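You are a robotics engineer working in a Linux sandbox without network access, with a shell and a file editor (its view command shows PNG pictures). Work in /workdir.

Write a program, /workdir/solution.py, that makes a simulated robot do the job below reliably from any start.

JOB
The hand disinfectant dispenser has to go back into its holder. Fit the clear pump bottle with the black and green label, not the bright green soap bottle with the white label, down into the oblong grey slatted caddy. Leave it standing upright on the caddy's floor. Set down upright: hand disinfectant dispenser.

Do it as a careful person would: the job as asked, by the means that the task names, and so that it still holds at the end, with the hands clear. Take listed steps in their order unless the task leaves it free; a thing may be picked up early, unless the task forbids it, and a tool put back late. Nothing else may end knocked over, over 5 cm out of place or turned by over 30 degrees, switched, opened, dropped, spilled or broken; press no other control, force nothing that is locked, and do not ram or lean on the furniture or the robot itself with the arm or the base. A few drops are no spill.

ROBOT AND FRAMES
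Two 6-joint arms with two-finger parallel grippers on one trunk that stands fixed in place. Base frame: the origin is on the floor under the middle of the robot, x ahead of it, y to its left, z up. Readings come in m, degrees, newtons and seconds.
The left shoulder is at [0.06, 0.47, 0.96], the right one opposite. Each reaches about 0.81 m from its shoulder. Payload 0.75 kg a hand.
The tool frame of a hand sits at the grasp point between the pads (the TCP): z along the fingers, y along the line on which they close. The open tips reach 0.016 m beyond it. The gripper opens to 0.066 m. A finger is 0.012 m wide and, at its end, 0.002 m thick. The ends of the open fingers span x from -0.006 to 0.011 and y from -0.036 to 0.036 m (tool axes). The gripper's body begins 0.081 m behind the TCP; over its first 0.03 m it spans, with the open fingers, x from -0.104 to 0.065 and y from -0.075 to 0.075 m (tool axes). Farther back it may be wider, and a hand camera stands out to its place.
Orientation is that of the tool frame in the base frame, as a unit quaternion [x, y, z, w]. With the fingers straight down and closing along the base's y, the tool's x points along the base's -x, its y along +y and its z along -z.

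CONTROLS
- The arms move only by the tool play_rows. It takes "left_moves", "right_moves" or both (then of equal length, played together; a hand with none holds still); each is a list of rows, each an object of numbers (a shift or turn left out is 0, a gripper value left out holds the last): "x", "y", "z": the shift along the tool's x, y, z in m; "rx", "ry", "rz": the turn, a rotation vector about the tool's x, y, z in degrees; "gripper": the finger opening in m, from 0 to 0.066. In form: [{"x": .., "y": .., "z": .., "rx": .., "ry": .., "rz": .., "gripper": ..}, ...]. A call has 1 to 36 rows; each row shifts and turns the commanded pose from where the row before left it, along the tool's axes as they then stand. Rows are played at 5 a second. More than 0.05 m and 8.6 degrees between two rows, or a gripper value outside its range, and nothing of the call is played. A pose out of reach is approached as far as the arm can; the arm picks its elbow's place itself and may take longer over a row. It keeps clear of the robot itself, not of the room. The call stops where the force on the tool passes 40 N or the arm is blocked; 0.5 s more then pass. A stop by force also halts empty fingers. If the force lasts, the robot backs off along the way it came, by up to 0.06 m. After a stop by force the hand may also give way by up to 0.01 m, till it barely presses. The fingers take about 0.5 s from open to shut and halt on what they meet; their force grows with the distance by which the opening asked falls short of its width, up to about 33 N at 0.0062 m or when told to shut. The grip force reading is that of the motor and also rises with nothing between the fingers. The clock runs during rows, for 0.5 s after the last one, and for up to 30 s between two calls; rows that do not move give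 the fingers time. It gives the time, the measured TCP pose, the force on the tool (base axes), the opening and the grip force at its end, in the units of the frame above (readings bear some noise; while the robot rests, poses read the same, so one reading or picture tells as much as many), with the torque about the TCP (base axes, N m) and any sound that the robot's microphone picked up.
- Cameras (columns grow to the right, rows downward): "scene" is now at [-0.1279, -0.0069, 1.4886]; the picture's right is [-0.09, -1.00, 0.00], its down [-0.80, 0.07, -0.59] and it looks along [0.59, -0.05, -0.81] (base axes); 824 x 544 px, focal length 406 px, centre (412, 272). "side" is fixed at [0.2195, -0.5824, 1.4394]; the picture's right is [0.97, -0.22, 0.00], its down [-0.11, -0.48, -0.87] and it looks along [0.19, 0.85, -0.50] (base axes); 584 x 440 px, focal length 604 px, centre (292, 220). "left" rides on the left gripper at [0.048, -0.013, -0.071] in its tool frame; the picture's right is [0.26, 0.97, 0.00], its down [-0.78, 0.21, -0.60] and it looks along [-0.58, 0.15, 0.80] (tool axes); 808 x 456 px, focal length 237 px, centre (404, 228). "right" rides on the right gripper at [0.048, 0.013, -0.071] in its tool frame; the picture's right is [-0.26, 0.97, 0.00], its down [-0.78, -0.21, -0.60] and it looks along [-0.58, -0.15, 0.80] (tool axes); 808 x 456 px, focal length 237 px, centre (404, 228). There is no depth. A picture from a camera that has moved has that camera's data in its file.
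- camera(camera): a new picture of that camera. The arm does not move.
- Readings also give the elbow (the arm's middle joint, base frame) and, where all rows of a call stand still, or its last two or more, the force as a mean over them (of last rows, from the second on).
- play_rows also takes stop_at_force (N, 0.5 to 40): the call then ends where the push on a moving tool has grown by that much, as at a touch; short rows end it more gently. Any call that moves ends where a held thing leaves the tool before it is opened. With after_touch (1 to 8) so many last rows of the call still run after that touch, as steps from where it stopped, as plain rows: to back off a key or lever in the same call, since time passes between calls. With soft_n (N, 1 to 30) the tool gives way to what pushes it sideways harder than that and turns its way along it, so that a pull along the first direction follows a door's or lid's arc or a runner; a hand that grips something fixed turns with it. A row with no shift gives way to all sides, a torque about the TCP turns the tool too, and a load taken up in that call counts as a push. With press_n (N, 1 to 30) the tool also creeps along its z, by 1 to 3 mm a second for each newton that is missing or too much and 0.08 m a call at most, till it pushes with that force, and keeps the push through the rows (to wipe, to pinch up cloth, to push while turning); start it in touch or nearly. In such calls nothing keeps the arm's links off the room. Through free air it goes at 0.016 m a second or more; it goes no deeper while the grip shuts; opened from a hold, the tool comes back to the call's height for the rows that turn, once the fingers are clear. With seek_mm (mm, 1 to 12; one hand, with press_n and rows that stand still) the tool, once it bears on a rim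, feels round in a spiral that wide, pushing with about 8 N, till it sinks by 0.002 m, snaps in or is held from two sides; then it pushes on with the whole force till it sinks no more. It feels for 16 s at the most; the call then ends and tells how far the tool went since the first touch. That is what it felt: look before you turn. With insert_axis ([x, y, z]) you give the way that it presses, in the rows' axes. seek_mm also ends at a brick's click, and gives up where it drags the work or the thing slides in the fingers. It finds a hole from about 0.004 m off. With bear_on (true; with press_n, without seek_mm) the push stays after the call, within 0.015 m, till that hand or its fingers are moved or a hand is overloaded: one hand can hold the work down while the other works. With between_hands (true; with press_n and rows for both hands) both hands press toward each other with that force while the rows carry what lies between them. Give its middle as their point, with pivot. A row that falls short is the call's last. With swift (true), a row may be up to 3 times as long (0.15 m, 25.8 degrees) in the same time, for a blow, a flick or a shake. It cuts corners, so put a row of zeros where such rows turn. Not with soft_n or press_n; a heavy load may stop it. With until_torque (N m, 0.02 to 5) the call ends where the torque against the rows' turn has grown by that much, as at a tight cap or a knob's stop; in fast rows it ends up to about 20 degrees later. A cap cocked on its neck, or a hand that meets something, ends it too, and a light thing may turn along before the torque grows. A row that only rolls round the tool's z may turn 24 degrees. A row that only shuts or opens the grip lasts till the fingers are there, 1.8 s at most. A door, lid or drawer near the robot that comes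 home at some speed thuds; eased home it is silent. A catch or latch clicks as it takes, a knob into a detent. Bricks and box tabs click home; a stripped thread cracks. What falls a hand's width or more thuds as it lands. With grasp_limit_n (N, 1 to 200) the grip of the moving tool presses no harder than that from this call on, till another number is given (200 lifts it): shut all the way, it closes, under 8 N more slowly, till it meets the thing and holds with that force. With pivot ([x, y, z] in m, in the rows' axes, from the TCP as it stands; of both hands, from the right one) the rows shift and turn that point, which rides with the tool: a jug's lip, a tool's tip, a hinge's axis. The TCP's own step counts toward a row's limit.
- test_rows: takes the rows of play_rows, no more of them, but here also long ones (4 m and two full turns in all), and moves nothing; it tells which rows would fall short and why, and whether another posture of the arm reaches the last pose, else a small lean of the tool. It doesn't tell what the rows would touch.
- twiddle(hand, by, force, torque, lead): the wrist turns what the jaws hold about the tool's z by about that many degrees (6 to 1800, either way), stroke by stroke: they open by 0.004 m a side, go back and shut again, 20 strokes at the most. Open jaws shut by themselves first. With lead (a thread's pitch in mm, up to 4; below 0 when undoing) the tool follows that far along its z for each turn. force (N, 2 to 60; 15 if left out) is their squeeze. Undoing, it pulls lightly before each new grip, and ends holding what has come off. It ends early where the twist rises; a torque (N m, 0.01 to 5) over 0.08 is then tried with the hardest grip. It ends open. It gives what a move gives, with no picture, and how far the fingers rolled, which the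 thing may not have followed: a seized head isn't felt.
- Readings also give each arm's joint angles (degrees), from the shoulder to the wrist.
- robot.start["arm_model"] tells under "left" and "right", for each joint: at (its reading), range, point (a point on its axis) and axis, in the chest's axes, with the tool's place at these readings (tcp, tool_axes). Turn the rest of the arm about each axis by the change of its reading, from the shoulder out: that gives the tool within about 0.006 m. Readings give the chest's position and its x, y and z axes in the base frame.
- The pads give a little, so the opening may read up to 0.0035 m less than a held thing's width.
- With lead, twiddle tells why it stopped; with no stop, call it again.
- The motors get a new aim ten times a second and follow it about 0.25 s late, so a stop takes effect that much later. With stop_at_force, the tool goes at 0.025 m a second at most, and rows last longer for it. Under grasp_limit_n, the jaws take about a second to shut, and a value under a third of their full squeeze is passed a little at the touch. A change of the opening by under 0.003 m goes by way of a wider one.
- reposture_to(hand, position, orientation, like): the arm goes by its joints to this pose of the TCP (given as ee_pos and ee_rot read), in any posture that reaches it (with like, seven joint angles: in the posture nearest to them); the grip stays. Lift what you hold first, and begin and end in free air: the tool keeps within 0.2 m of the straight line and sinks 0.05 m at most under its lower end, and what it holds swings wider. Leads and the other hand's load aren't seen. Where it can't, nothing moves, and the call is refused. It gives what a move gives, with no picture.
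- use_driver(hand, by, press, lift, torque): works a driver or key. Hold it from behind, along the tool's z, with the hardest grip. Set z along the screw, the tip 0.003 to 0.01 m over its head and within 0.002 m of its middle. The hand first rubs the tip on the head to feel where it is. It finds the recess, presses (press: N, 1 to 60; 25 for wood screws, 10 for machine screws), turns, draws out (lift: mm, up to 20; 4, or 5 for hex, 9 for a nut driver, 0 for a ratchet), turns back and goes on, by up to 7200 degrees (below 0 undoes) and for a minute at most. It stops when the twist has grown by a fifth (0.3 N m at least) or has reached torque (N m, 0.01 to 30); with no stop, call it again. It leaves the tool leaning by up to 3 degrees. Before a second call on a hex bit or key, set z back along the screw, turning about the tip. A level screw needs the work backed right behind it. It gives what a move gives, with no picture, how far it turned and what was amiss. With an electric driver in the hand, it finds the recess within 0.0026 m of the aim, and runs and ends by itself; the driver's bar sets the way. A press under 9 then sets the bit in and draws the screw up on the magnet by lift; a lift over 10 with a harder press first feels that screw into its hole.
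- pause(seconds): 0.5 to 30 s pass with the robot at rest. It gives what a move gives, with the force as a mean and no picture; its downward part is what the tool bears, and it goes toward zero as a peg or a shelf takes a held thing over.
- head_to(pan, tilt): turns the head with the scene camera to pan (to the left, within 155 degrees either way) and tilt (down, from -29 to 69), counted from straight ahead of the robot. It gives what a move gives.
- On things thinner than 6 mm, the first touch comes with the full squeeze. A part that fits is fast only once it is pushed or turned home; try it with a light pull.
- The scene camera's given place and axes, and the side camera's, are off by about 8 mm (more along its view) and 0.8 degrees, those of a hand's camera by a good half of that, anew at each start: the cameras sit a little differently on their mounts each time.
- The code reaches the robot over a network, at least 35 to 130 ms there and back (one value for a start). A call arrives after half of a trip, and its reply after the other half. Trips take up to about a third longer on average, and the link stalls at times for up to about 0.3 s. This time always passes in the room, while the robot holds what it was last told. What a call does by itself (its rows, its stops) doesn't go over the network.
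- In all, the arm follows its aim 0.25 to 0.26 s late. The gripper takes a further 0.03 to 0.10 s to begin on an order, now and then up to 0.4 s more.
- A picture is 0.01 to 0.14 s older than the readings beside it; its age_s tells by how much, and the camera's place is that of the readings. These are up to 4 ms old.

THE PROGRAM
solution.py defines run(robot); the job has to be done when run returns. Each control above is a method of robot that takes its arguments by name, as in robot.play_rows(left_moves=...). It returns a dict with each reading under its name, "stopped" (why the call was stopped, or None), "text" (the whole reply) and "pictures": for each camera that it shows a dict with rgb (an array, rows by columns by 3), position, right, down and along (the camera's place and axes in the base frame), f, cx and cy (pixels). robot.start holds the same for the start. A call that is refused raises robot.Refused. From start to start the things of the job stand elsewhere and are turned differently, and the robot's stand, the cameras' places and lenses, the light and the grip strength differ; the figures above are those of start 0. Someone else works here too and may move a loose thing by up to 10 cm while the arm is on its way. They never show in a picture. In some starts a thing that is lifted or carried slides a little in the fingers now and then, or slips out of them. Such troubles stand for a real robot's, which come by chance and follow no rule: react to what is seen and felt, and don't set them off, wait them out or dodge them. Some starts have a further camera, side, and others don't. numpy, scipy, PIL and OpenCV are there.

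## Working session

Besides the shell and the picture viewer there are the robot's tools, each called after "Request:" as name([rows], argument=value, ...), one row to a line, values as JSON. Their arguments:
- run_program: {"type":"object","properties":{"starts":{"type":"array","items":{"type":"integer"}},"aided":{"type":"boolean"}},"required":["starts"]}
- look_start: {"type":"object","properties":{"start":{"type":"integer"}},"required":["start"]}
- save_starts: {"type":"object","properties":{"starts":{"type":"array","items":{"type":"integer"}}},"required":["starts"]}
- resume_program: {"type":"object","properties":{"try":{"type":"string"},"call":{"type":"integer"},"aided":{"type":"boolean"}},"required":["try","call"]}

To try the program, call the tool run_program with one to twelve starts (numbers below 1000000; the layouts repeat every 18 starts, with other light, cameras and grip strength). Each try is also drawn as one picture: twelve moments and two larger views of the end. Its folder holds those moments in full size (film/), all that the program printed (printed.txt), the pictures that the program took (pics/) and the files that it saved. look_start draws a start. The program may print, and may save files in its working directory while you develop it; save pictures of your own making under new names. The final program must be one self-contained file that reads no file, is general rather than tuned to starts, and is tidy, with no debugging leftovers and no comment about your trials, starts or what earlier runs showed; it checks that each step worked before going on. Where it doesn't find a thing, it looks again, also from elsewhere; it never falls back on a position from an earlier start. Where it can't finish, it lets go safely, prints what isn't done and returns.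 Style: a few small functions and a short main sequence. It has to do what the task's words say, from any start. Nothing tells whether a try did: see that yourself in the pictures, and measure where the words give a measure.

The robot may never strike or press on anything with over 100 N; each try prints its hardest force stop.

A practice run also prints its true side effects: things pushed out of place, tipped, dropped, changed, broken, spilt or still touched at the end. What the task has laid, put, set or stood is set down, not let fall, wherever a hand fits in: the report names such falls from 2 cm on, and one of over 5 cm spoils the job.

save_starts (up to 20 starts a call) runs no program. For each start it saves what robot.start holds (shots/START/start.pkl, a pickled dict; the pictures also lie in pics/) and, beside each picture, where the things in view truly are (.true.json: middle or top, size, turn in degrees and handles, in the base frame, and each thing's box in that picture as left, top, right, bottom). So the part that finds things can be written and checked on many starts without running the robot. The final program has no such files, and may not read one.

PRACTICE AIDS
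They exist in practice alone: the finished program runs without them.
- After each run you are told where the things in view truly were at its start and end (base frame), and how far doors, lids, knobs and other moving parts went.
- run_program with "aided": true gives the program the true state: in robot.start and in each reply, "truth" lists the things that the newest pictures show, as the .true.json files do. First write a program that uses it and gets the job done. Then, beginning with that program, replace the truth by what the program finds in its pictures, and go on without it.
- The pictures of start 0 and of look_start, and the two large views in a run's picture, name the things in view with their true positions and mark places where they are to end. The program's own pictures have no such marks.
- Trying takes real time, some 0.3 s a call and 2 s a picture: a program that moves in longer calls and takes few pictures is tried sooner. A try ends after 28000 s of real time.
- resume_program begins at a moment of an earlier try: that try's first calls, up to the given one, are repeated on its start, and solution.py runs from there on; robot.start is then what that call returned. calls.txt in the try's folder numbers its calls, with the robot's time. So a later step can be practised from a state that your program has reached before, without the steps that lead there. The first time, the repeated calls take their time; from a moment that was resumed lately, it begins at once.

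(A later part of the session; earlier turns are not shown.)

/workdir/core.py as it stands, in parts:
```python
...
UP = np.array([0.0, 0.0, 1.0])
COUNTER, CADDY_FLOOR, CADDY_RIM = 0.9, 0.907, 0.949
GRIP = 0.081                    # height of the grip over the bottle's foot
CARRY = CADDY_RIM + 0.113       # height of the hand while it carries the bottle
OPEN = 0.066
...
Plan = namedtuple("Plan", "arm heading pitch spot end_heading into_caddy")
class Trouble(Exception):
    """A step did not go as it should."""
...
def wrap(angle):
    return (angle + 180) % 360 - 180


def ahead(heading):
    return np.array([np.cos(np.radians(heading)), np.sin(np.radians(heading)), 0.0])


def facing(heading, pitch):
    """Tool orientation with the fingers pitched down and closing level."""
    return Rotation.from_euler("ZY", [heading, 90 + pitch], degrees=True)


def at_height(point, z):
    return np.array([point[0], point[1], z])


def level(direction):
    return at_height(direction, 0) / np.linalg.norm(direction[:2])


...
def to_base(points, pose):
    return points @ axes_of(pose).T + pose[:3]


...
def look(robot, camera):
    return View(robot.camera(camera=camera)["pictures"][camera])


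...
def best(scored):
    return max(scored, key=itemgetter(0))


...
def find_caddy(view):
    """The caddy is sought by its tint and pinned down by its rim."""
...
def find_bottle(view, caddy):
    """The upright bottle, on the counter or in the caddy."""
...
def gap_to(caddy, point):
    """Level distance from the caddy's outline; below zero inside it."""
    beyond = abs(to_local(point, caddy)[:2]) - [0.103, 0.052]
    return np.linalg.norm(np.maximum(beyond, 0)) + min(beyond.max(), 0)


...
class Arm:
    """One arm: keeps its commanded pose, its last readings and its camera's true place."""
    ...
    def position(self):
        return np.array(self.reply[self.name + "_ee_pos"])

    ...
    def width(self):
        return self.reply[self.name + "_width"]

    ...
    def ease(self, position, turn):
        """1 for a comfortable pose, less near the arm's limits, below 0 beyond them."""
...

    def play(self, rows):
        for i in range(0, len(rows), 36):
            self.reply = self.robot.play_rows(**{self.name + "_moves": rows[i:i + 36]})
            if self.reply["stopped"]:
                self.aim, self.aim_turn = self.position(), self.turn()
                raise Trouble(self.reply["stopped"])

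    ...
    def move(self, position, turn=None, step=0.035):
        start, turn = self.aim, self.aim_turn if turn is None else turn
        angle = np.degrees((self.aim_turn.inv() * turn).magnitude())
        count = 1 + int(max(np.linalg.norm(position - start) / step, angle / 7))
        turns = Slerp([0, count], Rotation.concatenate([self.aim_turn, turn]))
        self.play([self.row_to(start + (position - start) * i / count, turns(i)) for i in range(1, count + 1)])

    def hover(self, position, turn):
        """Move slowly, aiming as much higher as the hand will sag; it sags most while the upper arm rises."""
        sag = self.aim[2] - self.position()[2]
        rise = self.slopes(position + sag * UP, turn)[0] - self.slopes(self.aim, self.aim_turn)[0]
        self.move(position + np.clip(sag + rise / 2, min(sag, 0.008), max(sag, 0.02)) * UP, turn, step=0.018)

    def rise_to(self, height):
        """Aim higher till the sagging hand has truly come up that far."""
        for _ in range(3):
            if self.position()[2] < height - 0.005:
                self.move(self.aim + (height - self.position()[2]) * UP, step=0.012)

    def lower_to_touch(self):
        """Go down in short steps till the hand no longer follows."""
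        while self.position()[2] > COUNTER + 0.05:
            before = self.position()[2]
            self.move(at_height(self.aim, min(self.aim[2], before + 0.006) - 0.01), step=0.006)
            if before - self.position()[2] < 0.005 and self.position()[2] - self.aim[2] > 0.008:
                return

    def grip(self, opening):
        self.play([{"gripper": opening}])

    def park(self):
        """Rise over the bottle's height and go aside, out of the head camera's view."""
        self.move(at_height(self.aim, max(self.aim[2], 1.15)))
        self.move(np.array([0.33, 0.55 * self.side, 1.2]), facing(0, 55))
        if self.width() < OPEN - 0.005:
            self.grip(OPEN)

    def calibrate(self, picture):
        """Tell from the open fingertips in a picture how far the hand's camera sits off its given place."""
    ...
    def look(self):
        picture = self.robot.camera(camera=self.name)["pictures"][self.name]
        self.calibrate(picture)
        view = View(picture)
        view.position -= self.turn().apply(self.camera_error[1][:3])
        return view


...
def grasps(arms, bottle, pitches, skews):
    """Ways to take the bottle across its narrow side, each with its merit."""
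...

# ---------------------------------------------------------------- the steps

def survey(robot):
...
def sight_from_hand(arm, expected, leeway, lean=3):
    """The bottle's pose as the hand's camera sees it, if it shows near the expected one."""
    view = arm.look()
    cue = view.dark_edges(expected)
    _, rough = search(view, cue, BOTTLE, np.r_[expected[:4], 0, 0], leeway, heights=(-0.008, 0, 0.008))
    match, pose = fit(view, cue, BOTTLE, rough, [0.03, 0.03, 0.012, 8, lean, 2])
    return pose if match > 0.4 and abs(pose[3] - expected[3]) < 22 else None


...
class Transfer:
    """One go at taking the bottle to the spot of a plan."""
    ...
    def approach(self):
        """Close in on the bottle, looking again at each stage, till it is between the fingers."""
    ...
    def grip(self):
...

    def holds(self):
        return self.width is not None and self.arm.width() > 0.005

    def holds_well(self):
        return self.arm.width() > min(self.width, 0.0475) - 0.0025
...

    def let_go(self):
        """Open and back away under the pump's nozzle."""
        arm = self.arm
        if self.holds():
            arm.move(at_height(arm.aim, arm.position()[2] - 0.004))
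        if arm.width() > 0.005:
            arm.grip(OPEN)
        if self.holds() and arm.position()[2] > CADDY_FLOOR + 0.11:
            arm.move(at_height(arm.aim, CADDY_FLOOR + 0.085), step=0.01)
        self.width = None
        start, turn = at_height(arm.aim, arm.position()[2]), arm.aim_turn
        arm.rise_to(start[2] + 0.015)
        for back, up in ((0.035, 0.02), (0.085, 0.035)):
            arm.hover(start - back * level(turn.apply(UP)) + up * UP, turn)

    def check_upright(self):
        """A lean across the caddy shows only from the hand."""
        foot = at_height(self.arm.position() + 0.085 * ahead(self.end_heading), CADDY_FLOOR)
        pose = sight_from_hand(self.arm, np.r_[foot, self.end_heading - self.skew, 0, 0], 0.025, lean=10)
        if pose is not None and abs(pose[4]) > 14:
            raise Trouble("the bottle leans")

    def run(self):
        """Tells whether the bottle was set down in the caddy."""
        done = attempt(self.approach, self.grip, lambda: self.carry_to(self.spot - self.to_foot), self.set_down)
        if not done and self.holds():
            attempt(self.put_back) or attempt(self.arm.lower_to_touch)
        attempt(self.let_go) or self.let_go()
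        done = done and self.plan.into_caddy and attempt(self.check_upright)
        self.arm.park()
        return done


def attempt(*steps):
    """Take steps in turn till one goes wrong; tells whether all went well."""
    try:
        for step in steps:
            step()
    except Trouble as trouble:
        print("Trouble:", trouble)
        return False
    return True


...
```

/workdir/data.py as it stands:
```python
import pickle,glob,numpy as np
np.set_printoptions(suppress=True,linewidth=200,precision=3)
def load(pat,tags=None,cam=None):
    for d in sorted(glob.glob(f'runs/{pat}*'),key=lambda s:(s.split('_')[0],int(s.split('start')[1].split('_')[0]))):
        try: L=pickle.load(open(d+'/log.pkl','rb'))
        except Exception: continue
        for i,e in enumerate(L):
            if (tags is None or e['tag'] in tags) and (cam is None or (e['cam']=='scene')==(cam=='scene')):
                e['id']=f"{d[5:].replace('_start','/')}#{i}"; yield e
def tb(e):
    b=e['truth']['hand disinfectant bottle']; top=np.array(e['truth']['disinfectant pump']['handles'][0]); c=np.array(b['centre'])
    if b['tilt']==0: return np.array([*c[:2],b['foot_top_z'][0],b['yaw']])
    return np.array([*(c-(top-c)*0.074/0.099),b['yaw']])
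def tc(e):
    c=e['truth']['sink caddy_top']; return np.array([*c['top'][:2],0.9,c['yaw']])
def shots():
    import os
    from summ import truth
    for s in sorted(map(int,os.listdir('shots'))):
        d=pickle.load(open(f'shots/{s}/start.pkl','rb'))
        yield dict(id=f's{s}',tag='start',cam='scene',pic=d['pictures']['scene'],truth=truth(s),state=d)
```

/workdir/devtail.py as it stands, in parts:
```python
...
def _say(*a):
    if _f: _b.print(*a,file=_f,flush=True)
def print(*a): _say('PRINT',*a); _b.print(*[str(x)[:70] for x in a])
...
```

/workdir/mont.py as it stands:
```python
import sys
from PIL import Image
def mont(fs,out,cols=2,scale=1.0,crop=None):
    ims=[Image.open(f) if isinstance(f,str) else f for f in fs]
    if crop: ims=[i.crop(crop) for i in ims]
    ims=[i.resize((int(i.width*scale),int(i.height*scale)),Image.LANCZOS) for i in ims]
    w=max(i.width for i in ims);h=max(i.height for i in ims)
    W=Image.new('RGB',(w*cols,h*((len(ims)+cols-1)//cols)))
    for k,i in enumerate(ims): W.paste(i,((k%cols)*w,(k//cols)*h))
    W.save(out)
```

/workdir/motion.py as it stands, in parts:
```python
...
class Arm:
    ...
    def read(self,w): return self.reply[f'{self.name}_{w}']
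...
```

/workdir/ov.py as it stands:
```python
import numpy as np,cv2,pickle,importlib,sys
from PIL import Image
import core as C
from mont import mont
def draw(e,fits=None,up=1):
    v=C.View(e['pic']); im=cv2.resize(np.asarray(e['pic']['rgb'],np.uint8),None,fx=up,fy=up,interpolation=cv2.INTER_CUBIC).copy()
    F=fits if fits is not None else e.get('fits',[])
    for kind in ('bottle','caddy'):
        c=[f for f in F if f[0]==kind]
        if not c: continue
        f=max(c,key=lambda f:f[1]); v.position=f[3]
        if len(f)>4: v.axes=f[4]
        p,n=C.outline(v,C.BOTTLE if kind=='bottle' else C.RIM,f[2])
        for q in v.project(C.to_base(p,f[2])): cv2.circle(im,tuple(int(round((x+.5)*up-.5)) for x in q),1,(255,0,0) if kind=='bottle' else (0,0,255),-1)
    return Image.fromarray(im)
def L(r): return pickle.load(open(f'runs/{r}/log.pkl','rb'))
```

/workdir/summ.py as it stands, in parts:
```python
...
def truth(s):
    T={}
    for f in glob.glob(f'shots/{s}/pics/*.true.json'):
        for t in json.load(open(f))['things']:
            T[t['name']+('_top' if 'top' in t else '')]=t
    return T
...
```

```bash
cd /workdir && sed -n 1,75p runs/014_start208/say.txt | cut -c1-260
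```

```text
1 1.1s l park [0.308 0.176 1.15 ] err [-1.  2.  0.] F [-12.  13. -14.] w 0.0661
2 3.9s l park [0.327 0.549 1.197] err [-3. -1. -3.] F [4. 3. 8.] w 0.0661
3 4.9s r park [ 0.281 -0.073  1.152] err [0. 1. 2.] F [-11. -20. -18.] w 0.0661
4 8.3s r park [ 0.328 -0.55   1.197] err [-2. -0. -3.] F [-4.  2. -2.] w 0.0661
6   PIC 0 scene survey
     caddy [ 0.45  -0.068  0.9   89.169  0.     0.   ]
     bottle [  0.429   0.174   0.9   120.109   0.      0.   ] 0.98
PLAN left -59.891 35.0 [ 0.454 -0.043  0.907] -90.831 1.0
7 13.5s l approach [0.376 0.266 1.126] err [-3.  6.  0.] F [-10.   4.  -8.] w 0.0661
8   PIC 1 left sight_from_hand
     fit 0.8 [  0.418   0.153   0.909 118.626   2.906   1.168]
9 15.1s l approach [0.378 0.23  1.019] err [-2. -0.  8.] F [-0. -0.  7.] w 0.0661
10   PIC 2 left sight_from_hand
     fit 0.77 [  0.432   0.16    0.907 119.893   2.674   1.176]
11 16.1s l approach [0.387 0.236 1.013] err [-5.  0.  2.] F [-11.   3.  -2.] w 0.0661
12   PIC 3 left sight_from_hand
     fit 0.71 [  0.433   0.162   0.909 120.825   1.887   0.477]
13 17.3s l approach [0.408 0.208 0.996] err [-2.  3.  3.] F [-11.   7.   0.] w 0.0661
14   PIC 4 left sight_from_hand
     fit 0.66 [  0.434   0.162   0.907 119.75    2.728   0.582]
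15 19.1s l approach [0.435 0.164 0.983] err [-4.  3.  2.] F [-10.   8.   1.] w 0.0661
16 20.6s l grip [0.435 0.164 0.983] err [-3.  2.  2.] F [-9.  6.  1.] w 0.0473
17   PIC 5 scene grip
     caddy [ 0.45  -0.068  0.9   88.876  0.     0.   ]
     fit 0.68 [  0.428   0.173   0.9   119.332  -1.391  -1.203]
18 23.5s l carry_to [0.438 0.162 1.067] err [ -1.   0. -15.] F [-0. -1. -9.] w 0.0
PRINT Trouble: the bottle slid in the fingers
19 24.3s l rise_to [0.438 0.162 1.068] err [ -0.   1. -29.] F [ 2. -1.  3.] w 0.0
STOP stopped in row 1 (left hand): the held thing left the tool; the commanded pose is now the measured one
PRINT Trouble: stopped in row 1 (left hand): the held thing left the tool; the commanded pose is now the measured one
20 25.4s l rise_to [0.438 0.162 1.074] err [  1.  -0. -10.] F [-2.  1. -6.] w 0.0
21 26.2s l rise_to [0.438 0.162 1.078] err [  0.  -1. -15.] F [-1. -0. -9.] w 0.0
22 27.0s l rise_to [0.438 0.162 1.083] err [  1.  -0. -15.] F [ -0.  -1. -10.] w 0.0
23 28.2s l let_go [0.425 0.189 1.1  ] err [ 4. -3. -8.] F [14. -8.  3.] w 0.0
24 29.4s l let_go [0.399 0.233 1.117] err [ 3. -3. -6.] F [12. -6.  5.] w 0.0
25 30.2s l park [0.397 0.234 1.137] err [  1.  -2. -13.] F [ 1. -2. -9.] w 0.0
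26 32.8s l park [0.326 0.549 1.195] err [-4. -1. -5.] F [ -7.  -5. -12.] w 0.0
27 34.0s l grip [0.325 0.552 1.195] err [-5.  2. -5.] F [-5. -2. -7.] w 0.0661
29   PIC 6 scene survey
     caddy [ 0.45  -0.068  0.9   89.252  0.     0.   ]
     bottle [  0.475   0.181   0.9   292.484   0.      0.   ] 0.71
PLAN left -67.516 35.0 [ 0.454 -0.043  0.907] -90.748 1.0
30 39.3s l approach [0.434 0.278 1.125] err [-3.  4. -1.] F [-14.   4. -10.] w 0.0661
31   PIC 7 left sight_from_hand
     fit 0.52 [  0.486   0.16    0.896 298.18   -0.863  -0.075]
32 40.9s l approach [0.448 0.236 1.017] err [2. 1. 6.] F [2. 1. 7.] w 0.0661
33   PIC 8 left sight_from_hand
     fit 0.47 [  0.503   0.174   0.902 292.343   5.292  -0.215]
34 41.9s l approach [0.463 0.249 1.012] err [-3. -2.  1.] F [-13.   3.  -2.] w 0.0661
35   PIC 9 left sight_from_hand
     fit 0.48 [  0.49    0.193   0.913 294.247  -1.272  -0.385]
36 43.0s l approach [0.472 0.239 1.   ] err [1. 1. 7.] F [2. 1. 6.] w 0.0661
37   PIC 10 left sight_from_hand
     fit 0.44 [  0.497   0.188   0.909 290.626   2.019  -3.87 ]
38 44.8s l approach [0.493 0.189 0.983] err [-1.  1.  2.] F [-13.   5.   1.] w 0.0661
39 45.9s l grip [0.494 0.188 0.983] err [-1. -0.  2.] F [-10.   4.   1.] w 0.0
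PRINT Trouble: the fingers did not close on the bottle's body
40 46.9s l rise_to [0.494 0.188 0.986] err [ -0.   0. -10.] F [-6.  1. -6.] w 0.0
41 47.9s l rise_to [0.494 0.188 0.991] err [ -0.   0. -18.] F [ 0. -1. -9.] w 0.0
42 48.7s l rise_to [0.494 0.188 0.998] err [ -0.   0. -17.] F [ -1.  -1. -10.] w 0.0
43 49.7s l let_go [0.487 0.219 1.013] err [  4.  -1. -10.] F [17. -6. -2.] w 0.0
44 50.9s l let_go [0.468 0.267 1.03 ] err [ 3. -1. -8.] F [15. -4. -1.] w 0.0
45 52.3s l park [0.469 0.267 1.136] err [  4.  -0. -14.] F [ 1. -2. -9.] w 0.0
46 55.0s l park [0.332 0.551 1.191] err [ 2.  1. -9.] F [ 2.  2. -8.] w 0.0
47 56.2s l grip [0.331 0.552 1.192] err [ 1.  2. -8.] F [ 2. -2. -8.] w 0.0658
49   PIC 11 scene survey
     caddy [ 0.45  -0.068  0.9   89.247  0.     0.   ]
     bottle [  0.475   0.181   0.9   293.503   0.      0.   ] 0.71
PLAN left -66.497 35.0 [ 0.454 -0.043  0.907] -90.753 1.0
50 61.4s l approach [0.434 0.281 1.127] err [-1.  8.  1.] F [-13.   2.  -9.] w 0.0658
51   PIC 12 left sight_from_hand
     fit 0.53 [  0.485   0.159   0.896 297.905  -1.399   0.764]
52 63.0s l approach [0.449 0.236 1.022] err [ 1.  2. 11.] F [2. 1. 7.] w 0.0658
53   PIC 13 left sight_from_hand
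     fit 0.46 [  0.492   0.188   0.904 294.561   2.277  -1.921]
```

View /workdir/runs/014_start208/film.png

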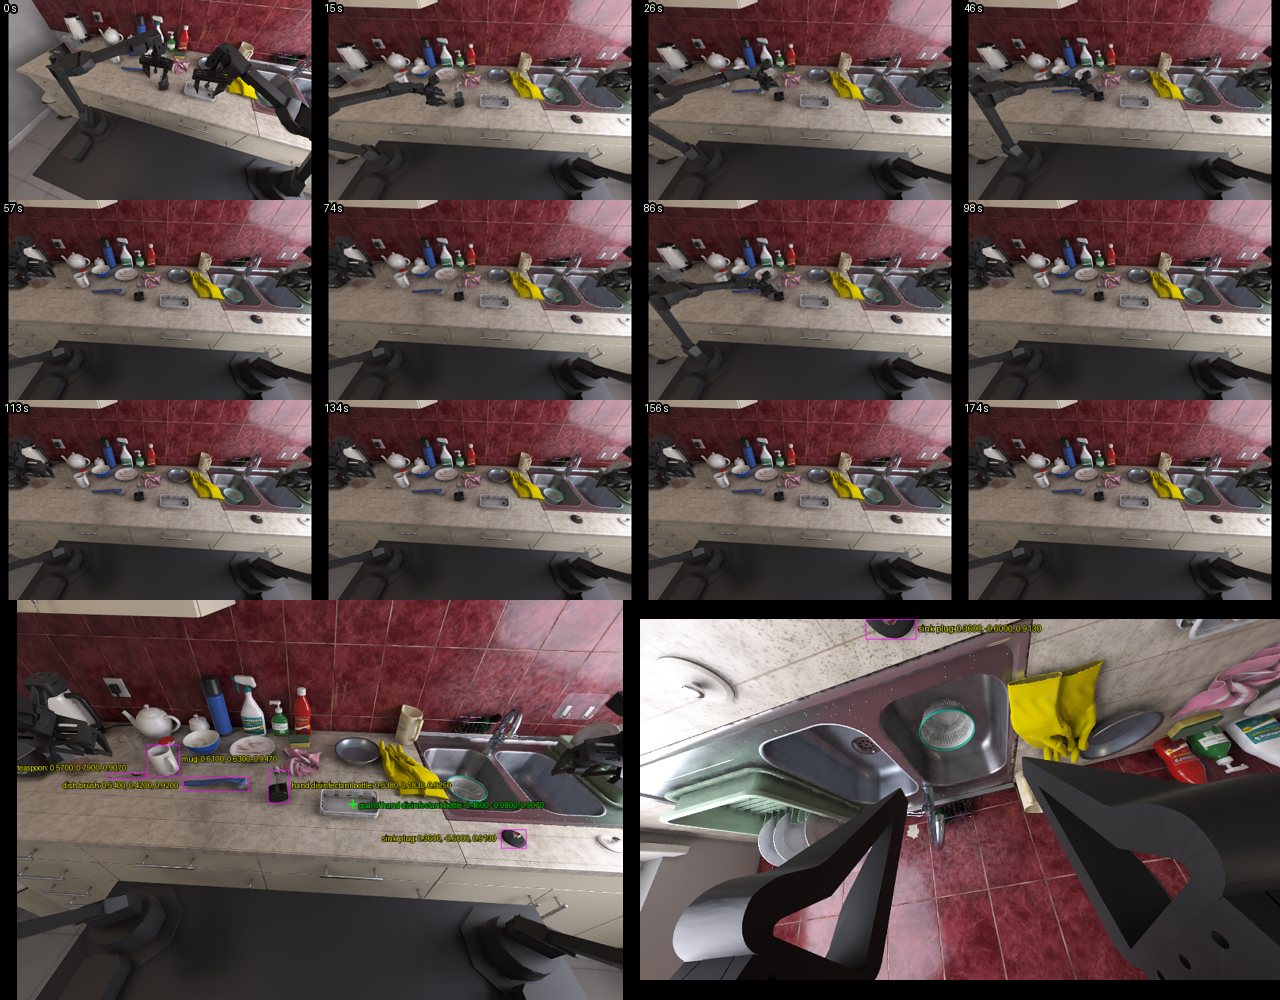

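```bash
cd /workdir && sed -n 15,24p runs/014_start208/calls.txt | cut -c1-200; cat > solution.py <<'E'
def run(robot):
    for c in ('left','scene','side'):
        r=robot.camera(camera=c)
        print(r['time_s'] if 'time_s' in r else '',[ (t['name'],t.get('centre'),t.get('tilt'),t.get('yaw')) for t in r.get('truth',[]) if 'disinf' in t['name']])
    r=robot.pause(seconds=2)
    r=robot.camera(camera='side')
    print([ (t['name'],t.get('centre'),t.get('tilt'),t.get('yaw')) for t in r.get('truth',[]) if 'disinf' in t['name']])
E
```

```text
15 19.1 s play_rows
16 20.6 s play_rows
17 20.7 s camera
18 23.5 s play_rows
19 24.3 s play_rows
20 25.4 s play_rows
21 26.2 s play_rows
22 27.0 s play_rows
23 28.2 s play_rows
24 29.4 s play_rows
```

Request:
resume_program(try="014_start208", call=18, aided=true)

```text
start 208: the program ran to its end; ended at 26 s after 5 calls; force stops 0; side effects: hand rub tipped; hand rub was dropped, not set down; hand disinfectant bottle was let fall 11 cm into its place; picture: runs/015_start208/film.png
truly, at the start (base frame, m): hand disinfectant bottle middle [0.432, 0.161, 0.974], turned 121.0 degrees; sink caddy top [0.46, -0.08, 0.907], turned -90.0 degrees; disinfectant pump middle [0.44, 0.157, 1.065], slid to -0.0 (shut 0.0, open 0.009); sink caddy middle [0.46, -0.08, 0.926], turned -90.0 degrees; steel wool tuft middle [0.458, -0.145, 0.915], turned -90.0 degrees; drip tray middle [0.46, -0.08, 0.908], turned -90.0 degrees; dish brush middle [0.54, 0.42, 0.92], turned -90.0 degrees; store cupboard drawer middle [0.55, -0.092, 0.777], slid to 0.0 (shut 0.0, open 0.595); dish cloth middle [0.711, 0.119, 0.914], its own corners [[0.672, 0.15, 0.901], [0.628, 0.075, 0.902], [0.794, 0.048, 0.901], [0.803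, 0.218, 0.904]], 29% lying open
truly, at the end (base frame, m): hand disinfectant bottle middle [0.538, 0.183, 0.925], turned 103.0 degrees; sink caddy top [0.46, -0.08, 0.907], turned -90.0 degrees; disinfectant pump middle [0.629, 0.197, 0.923], slid to -0.0 (shut 0.0, open 0.009); sink caddy middle [0.46, -0.08, 0.926], turned -90.0 degrees; drip tray middle [0.46, -0.08, 0.908], turned -90.0 degrees; sink plug middle [0.36, -0.6, 0.913], turned -90.0 degrees; dish brush middle [0.54, 0.42, 0.92], turned -90.0 degrees; dish cloth middle [0.711, 0.119, 0.914], its own corners [[0.672, 0.15, 0.901], [0.628, 0.075, 0.902], [0.794, 0.048, 0.901], [0.803, 0.218, 0.904]], 29% lying open; steel wool tuft middle [0.458, -0.145, 0.915], turned -90.0 degrees; store cupboard drawer middle [0.55, -0.092, 0.777], slid to 0.0 (shut 0.0, open 0.595); side plate middle [0.785, 0.34, 0.91], turned -90.0 degrees
truly, parts that move: disinfectant pump slides from 0 (shut) to 9 (open) mm: -0 at the start, -0 to -0 on the way, -0 at the end; store cupboard drawer slides from 0 (shut) to 595 (open) mm: 0 at the start, 0 to 0 on the way, 0 at the end; pan cupboard drawer slides from 0 (shut) to 595 (open) mm: 0 at the start, 0 to 0 on the way, 0 at the end
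 [('hand disinfectant bottle', [0.538, 0.183, 0.926], 89, 103.0), ('disinfectant pump', [0.629, 0.196, 0.923], None, None)]
 [('hand disinfectant bottle', [0.538, 0.183, 0.925], 89, 103.0), ('disinfectant pump', [0.629, 0.197, 0.923], None, None)]
 [('hand disinfectant bottle', [0.539, 0.184, 0.925], 89, 103.0), ('disinfectant pump', [0.629, 0.197, 0.922], None, None)]
[('hand disinfectant bottle', [0.538, 0.183, 0.925], 89, 103.0), ('disinfectant pump', [0.629, 0.197, 0.923], None, None)]
```

```bash
cd /workdir && cat core.py devtail.py > solution.py; ls runs/015_start208/pics; python - <<'E'
from ov import *
l=L('014_start208')
a=Image.fromarray(np.asarray(l[6]['pic']['rgb'],np.uint8)).crop((280,190,420,290)).resize((808,577),Image.LANCZOS)
b=Image.fromarray(np.asarray(l[0]['pic']['rgb'],np.uint8)).crop((280,200,420,300)).resize((808,577),Image.LANCZOS)
import glob
mont([a,b,Image.fromarray(np.asarray(l[7]['pic']['rgb'],np.uint8)),sorted(glob.glob('runs/015_start208/pics/*side.png'))[-1]],'pics/a.png',2,0.9)
E
```

```text
023_left.json
023_left.png
024_scene.json
024_scene.png
025_side.json
025_side.png
027_side.json
027_side.png
```

View /workdir/pics/a.png

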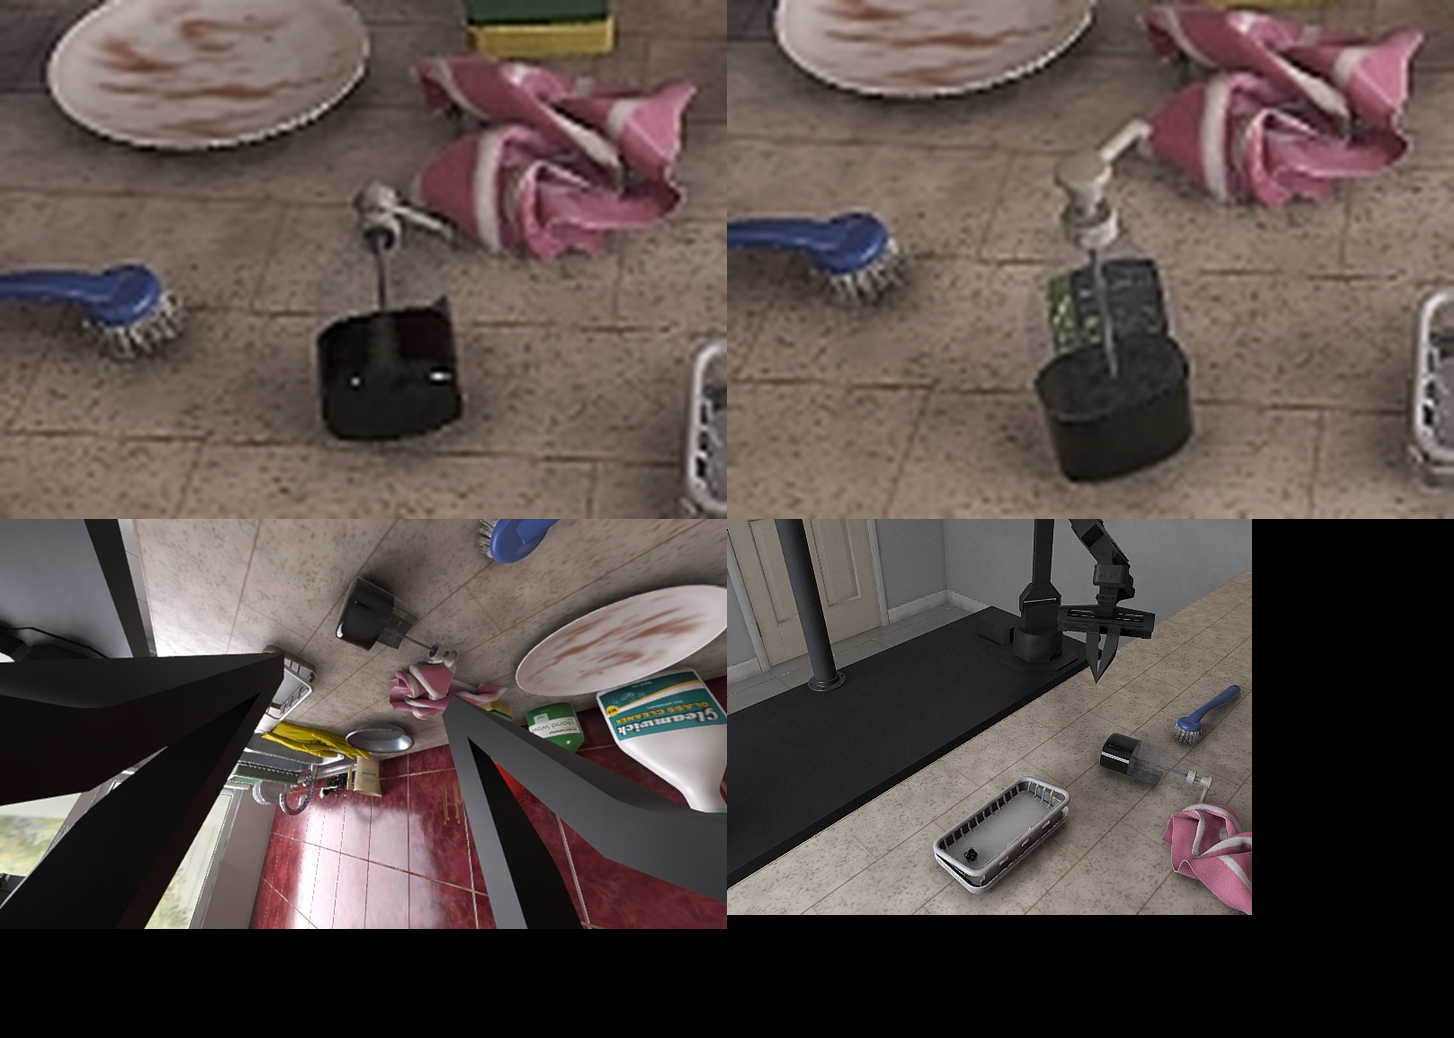

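```bash
cd /workdir && cat > solution.py <<'E'
import numpy as np
from scipy.spatial.transform import Rotation as R
def run(robot):
    q=R.from_quat(robot.start['left_ee_rot']); d=q.inv().apply([0,0,0.0168])
    for i in range(8):
        r=robot.play_rows(left_moves=[dict(zip('xyz',(d*(i<6)).tolist()))])
        c=robot.camera(camera='side')
        print(r['time_s'],r['left_ee_pos'],r['left_width'],r['left_gripper_force'],r['stopped'],[(t.get('centre'),t.get('tilt')) for t in c.get('truth',[]) if 'bottle' in t['name'] and 'disinf' in t['name']])
E
```

```text
(no output)
```

Request:
resume_program(try="014_start208", call=17, aided=true)

```text
start 208: the program ran to its end; ended at 28 s after 16 calls; force stops 0; side effects: hand rub tipped; hand rub was dropped, not set down; hand disinfectant bottle was let fall 10 cm into its place; picture: runs/016_start208/film.png
truly, at the start (base frame, m): hand disinfectant bottle middle [0.432, 0.161, 0.974], turned 121.0 degrees; sink caddy top [0.46, -0.08, 0.907], turned -90.0 degrees; disinfectant pump middle [0.44, 0.157, 1.065], slid to -0.0 (shut 0.0, open 0.009); sink caddy middle [0.46, -0.08, 0.926], turned -90.0 degrees; steel wool tuft middle [0.458, -0.145, 0.915], turned -90.0 degrees; drip tray middle [0.46, -0.08, 0.908], turned -90.0 degrees; dish brush middle [0.54, 0.42, 0.92], turned -90.0 degrees; store cupboard drawer middle [0.55, -0.092, 0.777], slid to 0.0 (shut 0.0, open 0.595); dish cloth middle [0.711, 0.119, 0.914], its own corners [[0.672, 0.15, 0.901], [0.628, 0.075, 0.902], [0.794, 0.048, 0.901], [0.803, 0.218, 0.904]], 29% lying open
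truly, at the end (base frame, m): hand disinfectant bottle middle [0.501, 0.064, 0.924], turned -104.0 degrees; sink caddy top [0.459, -0.083, 0.907], turned -90.0 degrees; disinfectant pump middle [0.592, 0.049, 0.928], slid to -0.0 (shut 0.0, open 0.009); sink caddy middle [0.459, -0.083, 0.926], turned -90.0 degrees; sink plug middle [0.36, -0.6, 0.913], turned -90.0 degrees; drip tray middle [0.458, -0.084, 0.908], turned -90.0 degrees; dish brush middle [0.54, 0.42, 0.92], turned -90.0 degrees; dish cloth middle [0.711, 0.119, 0.914], its own corners [[0.672, 0.15, 0.901], [0.628, 0.075, 0.902], [0.794, 0.048, 0.901], [0.803, 0.218, 0.904]], 29% lying open; steel wool tuft middle [0.457, -0.148, 0.915], turned -90.0 degrees; store cupboard drawer middle [0.55, -0.092, 0.777], slid to 0.0 (shut 0.0, open 0.595); side plate middle [0.785, 0.34, 0.91], turned -90.0 degrees
truly, parts that move: disinfectant pump slides from 0 (shut) to 9 (open) mm: -0 at the start, -0 to -0 on the way, -0 at the end; store cupboard drawer slides from 0 (shut) to 595 (open) mm: 0 at the start, 0 to 0 on the way, 0 at the end; pan cupboard drawer slides from 0 (shut) to 595 (open) mm: 0 at the start, 0 to 0 on the way, 0 at the end
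21.5 [0.4368, 0.1637, 0.9856] 0.0473 20.9 None [([0.431, 0.159, 0.977], 2)]
22.4 [0.4367, 0.1634, 0.9973] 0.0473 21.4 None [([0.432, 0.158, 0.989], 2)]
23.3 [0.4378, 0.1626, 1.0124] 0.0473 21.5 None [([0.433, 0.158, 1.005], 2)]
24.1 [0.4374, 0.1625, 1.0283] 0.0473 20.8 None [([0.433, 0.157, 1.021], 2)]
25.0 [0.4375, 0.1618, 1.0469] 0.0473 21.3 None [([0.434, 0.157, 1.04], 2)]
26.4 [0.4394, 0.1616, 1.0684] 0.0 16.3 None [([0.501, 0.061, 0.924], 90)]
27.3 [0.4395, 0.1619, 1.0683] 0.0 16.8 stopped in row 1 (left hand): the held thing left the tool; the commanded pose is now the measured one [([0.501, 0.064, 0.924], 90)]
28.1 [0.4395, 0.1619, 1.0683] 0.0 16.9 None [([0.501, 0.064, 0.924], 90)]
```

```bash
cd /workdir && cat core.py devtail.py > solution.py; cat > t20.py <<'E'
import core as C, numpy as np, pickle
from data import *
from itertools import product
class R: pass
rng=np.random.default_rng(0); res=[]
for e in list(shots())[:18]:
    r=R(); r.start=e['state']; arms=[C.Arm(r,n) for n in('left','right')]
    try: b=tb(e)
    except KeyError: continue
    for h in range(-180,180,15):
        u=C.ahead(h); foot=C.at_height(b[:3]+u*rng.uniform(0,.06)+rng.normal(0,.025,3),.924); col=foot+.138*u
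        top=C.at_height(foot-.024*u,1.04); top2=C.at_height(foot+.06*u,1.04)
        def ok(steeps,pitches,tops): return any(max(min(a.ease(col,C.facing(h,s)),a.ease(col+.06*C.UP,C.facing(h,s))) for s in steeps)>0 and max(a.ease(t,C.facing(h,p)) for p in pitches for t in tops)>0 for a in arms)
        res.append((h,ok((90,),(35,),[top]),ok((70,80,90,100,110),(35,),[top]),ok((70,80,90,100,110),(35,45,55),[top]),ok((70,80,90,100,110),(35,45,55),[top,top2]),ok((70,80,90,100,110,120),(35,45,55,65),[top,top2,C.at_height(col,1.04)])))
res=np.array(res); print(res[:,1:].mean(0))
for h in range(-180,180,15): print(h,res[res[:,0]==h,1:].mean(0).round(2))
print(r.start['arm_model']['left']['range'])
E
python t20.py
```

```text
[0.204 0.322 0.37  0.458 0.674]
-180 [0.   0.   0.11 0.28 0.83]
-165 [0.06 0.06 0.28 0.5  0.83]
-150 [0.44 0.44 0.56 0.67 0.89]
-135 [0.67 0.67 0.67 0.78 0.78]
-120 [0.56 0.67 0.67 0.67 0.67]
-105 [0.33 0.56 0.56 0.56 0.56]
-90 [0.17 0.44 0.44 0.44 0.5 ]
-75 [0.17 0.44 0.44 0.44 0.5 ]
-60 [0.17 0.5  0.5  0.5  0.56]
-45 [0.11 0.33 0.33 0.33 0.33]
-30 [0.11 0.39 0.39 0.39 0.39]
-15 [0.22 0.39 0.39 0.39 0.39]
0 [0.17 0.44 0.44 0.44 0.44]
15 [0.22 0.56 0.56 0.56 0.56]
30 [0.44 0.67 0.67 0.67 0.67]
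45 [0.61 0.72 0.72 0.72 0.72]
60 [0.44 0.44 0.61 0.67 0.83]
75 [0.   0.   0.5  0.72 0.83]
90 [0.   0.   0.06 0.5  0.83]
105 [0.   0.   0.   0.28 0.89]
120 [0.   0.   0.   0.11 0.83]
135 [0.   0.   0.   0.06 0.83]
150 [0.   0.   0.   0.11 0.83]
165 [0.   0.   0.   0.22 0.67]
[[-175.0, 175.0], [-104.0, 70.0], [0.0, 0.0], [2.0, 178.0], [-175.0, 175.0], [-105.0, 126.0], [-175.0, 175.0]]
```

```bash
cd /workdir && cat > t20.py <<'E'
import core as C, numpy as np, pickle
from data import *
from itertools import product
from scipy.spatial.transform import Rotation as Ro
class R: pass
rng=np.random.default_rng(0); res=[]
for e in list(shots())[:18]:
    r=R(); r.start=e['state']; arms=[C.Arm(r,n) for n in('left','right')]
    try: b=tb(e)
    except KeyError: continue
    for h in range(-180,180,15):
        u=C.ahead(h); foot=C.at_height(b[:3]+u*rng.uniform(0,.05)+rng.normal(0,.025,3),.924); col=foot+.138*u
        tops=[C.at_height(foot+k*u,1.04) for k in (-.024,.05,.12)]
        def ok(steeps,rolls,pitches,turns): return any(max(a.ease(col+.02*C.UP,Ro.from_rotvec(u*ro,degrees=True)*C.facing(h,s)) for s in steeps for ro in rolls)>0 and max(a.ease(t,C.facing(h+d,p)) for p in pitches for t in tops for d in turns)>0 for a in arms)
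        S=(70,80,90,100,110);T=(-90,-60,-30,0,30,60,90)
        res.append((h,ok(S,(0,),(35,),T),ok(S,(0,-15,15),(35,),T),ok(S,(0,-25,25),(35,),T),ok(S,(0,-35,35),(35,),T),ok(S+(120,),(0,-35,35),(35,45),T),ok(S+(120,),(0,-45,45),(35,45),T)))
res=np.array(res); print(res[:,1:].mean(0))
for h in range(-180,180,30): print(h,res[res[:,0]==h,1:].mean(0).round(2))
E
python t20.py
```

```text
[0.819 0.898 0.921 0.94  0.94  0.951]
-180 [1. 1. 1. 1. 1. 1.]
-150 [1. 1. 1. 1. 1. 1.]
-120 [0.78 0.94 1.   1.   1.   1.  ]
-90 [0.83 0.94 0.94 1.   1.   1.  ]
-60 [0.67 0.72 0.78 0.89 0.89 0.89]
-30 [0.61 0.61 0.61 0.67 0.67 0.72]
0 [0.44 0.72 0.78 0.78 0.78 0.78]
30 [0.67 0.89 1.   1.   1.   1.  ]
60 [0.83 1.   1.   1.   1.   1.  ]
90 [1. 1. 1. 1. 1. 1.]
120 [1. 1. 1. 1. 1. 1.]
150 [1. 1. 1. 1. 1. 1.]
```

```bash
cd /workdir && cp core.py core_v3.py && python - <<'E'
s=open('core.py').read()
def rep(a,b):
    global s
    assert s.count(a)==1,(a,s.count(a))
    s=s.replace(a,b)
rep('''CARRY = CADDY_RIM''','''COLLAR = 0.138                  # height of the pump's collar over the bottle's foot
LYING = COUNTER + 0.024         # height of the bottle's axis when it has fallen over
CARRY = CADDY_RIM''')
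rep('''    def play(self, rows):
        for i in range(0, len(rows), 36):
            self.reply = self.robot.play_rows(**{self.name + "_moves": rows[i:i + 36]})''','''    def play(self, rows, **options):
        for i in range(0, len(rows), 36):
            self.reply = self.robot.play_rows(**{self.name + "_moves": rows[i:i + 36]}, **options)''')
rep('''    def grip(self, opening):
        self.play([{"gripper": opening}])
''','''    def grip(self, opening, force=200):
        self.play([{"gripper": opening}], grasp_limit_n=force)

    def holds(self):
        return 0.004 < self.width() < OPEN - 0.004

    def let_go(self):
        """Open and back away under the pump's nozzle."""
        if self.holds():
            self.move(at_height(self.aim, self.position()[2] - 0.004))
            self.grip(OPEN)
            if self.position()[2] > CADDY_FLOOR + 0.11:
                self.move(at_height(self.aim, CADDY_FLOOR + GRIP), step=0.01)
        start, turn = at_height(self.aim, self.position()[2]), self.aim_turn
        self.rise_to(start[2] + 0.012)
        for back, up in ((0.035, 0.018), (0.085, 0.035)):
            self.hover(start + back * level(np.cross(UP, turn.apply([0, 1, 0]))) + up * UP, turn)
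''')
a=s.index('    def let_go(self):\n        """Open and back away under the pump\'s nozzle."""\n        arm = self.arm'); b=s.index('    def check_upright')
s=s[:a]+s[b:]
rep('''    def holds(self):
        return self.width is not None and self.arm.width() > 0.005

''','')
rep('if not done and self.holds():','if not done and self.way and self.arm.holds():')
rep('attempt(self.let_go) or self.let_go()','attempt(self.arm.let_go) or self.arm.let_go()')
rep('''# ---------------------------------------------------------------- the steps
''','''def plans_to_stand_up(arms, bottle):
    """For each arm, how it best takes the lying bottle's collar, and where and how it then holds it upright."""
    heading, collar = bottle[3] - bottle[4], to_base(COLLAR * UP, bottle)
    takes = [(abs(pitch - 90) / 100 + abs(roll) / 60, Rotation.from_rotvec(np.radians(roll) * ahead(heading)) * facing(heading, pitch))
             for pitch, roll in product((72, 80, 90, 100, 110), (0, -12, 12, -25, 25))]
    ends = [(abs(turn) / 180 + along, (at_height(to_base(along * UP, bottle), COUNTER + COLLAR + 0.015), facing(heading + turn, 30)))
            for along, turn in product((0, 0.05, 0.1), range(-120, 121, 20))]
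    for arm in arms:
        first, take = best((arm.ease(collar, turn) * (1 - cost), turn) for cost, turn in takes)
        second, end = best((arm.ease(*pose) * (1 - cost), pose) for cost, pose in ends)
        if min(first, second) > 0:
            yield first + second, (arm, take, end)


# ---------------------------------------------------------------- the steps
''')
rep('''def attempt(*steps):''','''def swing_up(arm, bottle, take, end):
    """Take the lying bottle lightly by its collar, so that it swings upright as it is raised."""
    lookout = to_base(0.04 * UP, bottle) - 0.1 * take.apply(UP)
    arm.move(lookout + 0.1 * UP, take)
    arm.move(lookout)
    bottle = sight_from_hand(arm, bottle, 0.04)
    if bottle is None:
        raise Trouble("the fallen bottle is not where it was seen")
    collar = at_height(to_base(COLLAR * UP, bottle), LYING)
    arm.hover(collar - 0.075 * take.apply(UP), take)
    arm.move(collar, step=0.012)
    arm.grip(0, force=10)
    if not 0.004 < arm.width() < 0.034:
        raise Trouble("the fingers did not close on the bottle's collar")
    arm.move(collar + 0.25 * (end[0] - collar) + 0.05 * UP, step=0.012)
    arm.hover(*end)
    arm.rise_to(end[0][2])
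    arm.lower_to_touch()


def stand_up(arms, bottle):
    plans = list(plans_to_stand_up(arms, bottle))
    if not plans:
        raise Trouble("no arm reaches the fallen bottle")
    arm, take, end = best(plans)[1]
    attempt(lambda: swing_up(arm, bottle, take, end))
    attempt(arm.let_go) or arm.let_go()
    arm.park()


def attempt(*steps):''')
rep('np.r_[expected[:4], 0, 0], leeway','np.r_[expected[:4], 90 * round(expected[4] / 90), 0], leeway')
open('core.py','w').write(s)
E
cat > topple.py <<'E'

def _true(R):
    b=R.truth['hand disinfectant bottle']; top=np.array(R.truth['disinfectant pump']['handles'][0]); c=np.array(b['centre']); u=(top-c)/np.linalg.norm(top-c)
    if b['tilt']<20: return np.r_[c[:2],b['foot_top_z'][0],b['yaw'],0,0]
    h=np.degrees(np.arctan2(u[1],u[0])); s=90 if abs(wrap(b['yaw']-90-h))<90 else -90
    return np.r_[at_height(c-.074*u,LYING),h+s,s,0]
def _run(robot):
    arms = [Arm(robot, name) for name in ("left", "right")]
    for arm in arms:
        arm.calibrate(robot.start["pictures"][arm.name]); arm.park()
    rng=np.random.default_rng(int(abs(robot.start['left_ee_pos'][0])*1e5))
    robot.head_to(pan=3,tilt=45)
    for k in range(7):
        view=look(robot,'scene'); caddy=find_caddy(view); T=_true(robot); seen=find_bottle(view,caddy)
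        _say('TRUE',T,robot.truth['hand disinfectant bottle']['tilt']); _b.print('%d:%d'%(robot.truth['hand disinfectant bottle']['tilt'],wrap(T[3]-T[4])),end=' ')
        if k==6: break
        if T[4]==0:
            if k==5: break
            g=list(grasps(arms,T,(35,30,25),(0,-10,10,-20,20)))
            if not g: return
            _,arm,h,p=best(g); t=Transfer(robot,Plan(arm,h,p,T[:3],h,False),T,caddy); t.approach(); arm.grip(0)
            arm.move(arm.aim+.05*UP)
            for _ in range(500):
                q=np.array([caddy[0]+rng.uniform(-.12,0),caddy[1]+rng.uniform(.22,.36),1.0]); hh=rng.uniform(-140,140); ro=rng.choice([-50,50])
                turn=Rotation.from_rotvec(np.radians(ro)*ahead(hh))*facing(hh,p)
                if arm.ease(q,turn)>.2 and abs(hh-h)<150 and gap_to(caddy,q+.15*ahead(hh-np.sign(ro)*90))>.03: break
            else: return
            arm.move(q+.03*UP,facing(hh,p)); arm.move(q-.005*UP,turn); arm.grip(OPEN); arm.move(arm.aim-.08*turn.apply(UP)); arm.park()
        else:
            if not attempt(lambda: stand_up(arms,T if USE_TRUTH else seen)): return
USE_TRUTH=True
E
cat core.py devtail.py topple.py > solution.py
```

```text
(no output)
```

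Request:
run_program(starts=[201], aided=true)

```text
start 201: the program crashed; ended at 131 s after 95 calls; force stops 0; side effects: hand rub was dropped, not set down; hand disinfectant bottle was let fall 41 cm into its place; picture: runs/017_start201/film.png
truly, at the start (base frame, m): hand disinfectant bottle middle [0.537, 0.083, 0.974], turned 44.0 degrees; sink caddy top [0.51, -0.13, 0.907], turned -90.0 degrees; sink caddy middle [0.51, -0.13, 0.926], turned -90.0 degrees; drip tray middle [0.51, -0.13, 0.908], turned -90.0 degrees; steel wool tuft middle [0.508, -0.194, 0.915], turned -90.0 degrees; disinfectant pump middle [0.535, 0.074, 1.065], slid to -0.0 (shut 0.0, open 0.009); teaspoon middle [0.62, 0.74, 0.907], turned -80.0 degrees; mug middle [0.66, 0.58, 0.947], turned -120.0 degrees; measuring jug middle [0.665, 0.95, 0.972], turned -70.0 degrees
truly, at the end (base frame, m): hand disinfectant bottle middle [0.289, 0.406, 0.707], turned 176.0 degrees; sink caddy top [0.51, -0.13, 0.907], turned -90.0 degrees; sink plug middle [0.41, -0.65, 0.913], turned -90.0 degrees; disinfectant pump middle [0.276, 0.397, 0.797], slid to -0.0 (shut 0.0, open 0.009); dish brush middle [0.59, 0.37, 0.92], turned -90.0 degrees; sink caddy middle [0.51, -0.13, 0.926], turned -90.0 degrees; drip tray middle [0.51, -0.13, 0.908], turned -90.0 degrees
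truly, parts that move: disinfectant pump slides from 0 (shut) to 9 (open) mm: -0 at the start, -0 to -0 on the way, -0 at the end; store cupboard drawer slides from 0 (shut) to 595 (open) mm: 0 at the start, 0 to 0 on the way, 0 at the end; pan cupboard drawer slides from 0 (shut) to 595 (open) mm: 0 at the start, 0 to 0.2 on the way, 0.2 at the end
0:44 89:-63 89:5 15:175 15:176 Traceback (most recent call last):
  File "<frozen runpy>", line 203, in _run_module_as_main
  File "<frozen runpy>", line 88, in _run_code
  File "solution.py", line 726, in run
    try: _run(R)
         ~~~~^^^
  File "solution.py", line 748, in _run
    _,arm,h,p=best(g); t=Transfer(robot,Plan(arm,h,p,T[:3],h,False),T,caddy); t.approach(); arm.grip(0)
                                                                              ~~~~~~~~~~^^
  File "solution.py", line 511, in approach
    raise Trouble("the bottle is not where it was seen")
<run_path>.Trouble: the bottle is not where it was seen
```

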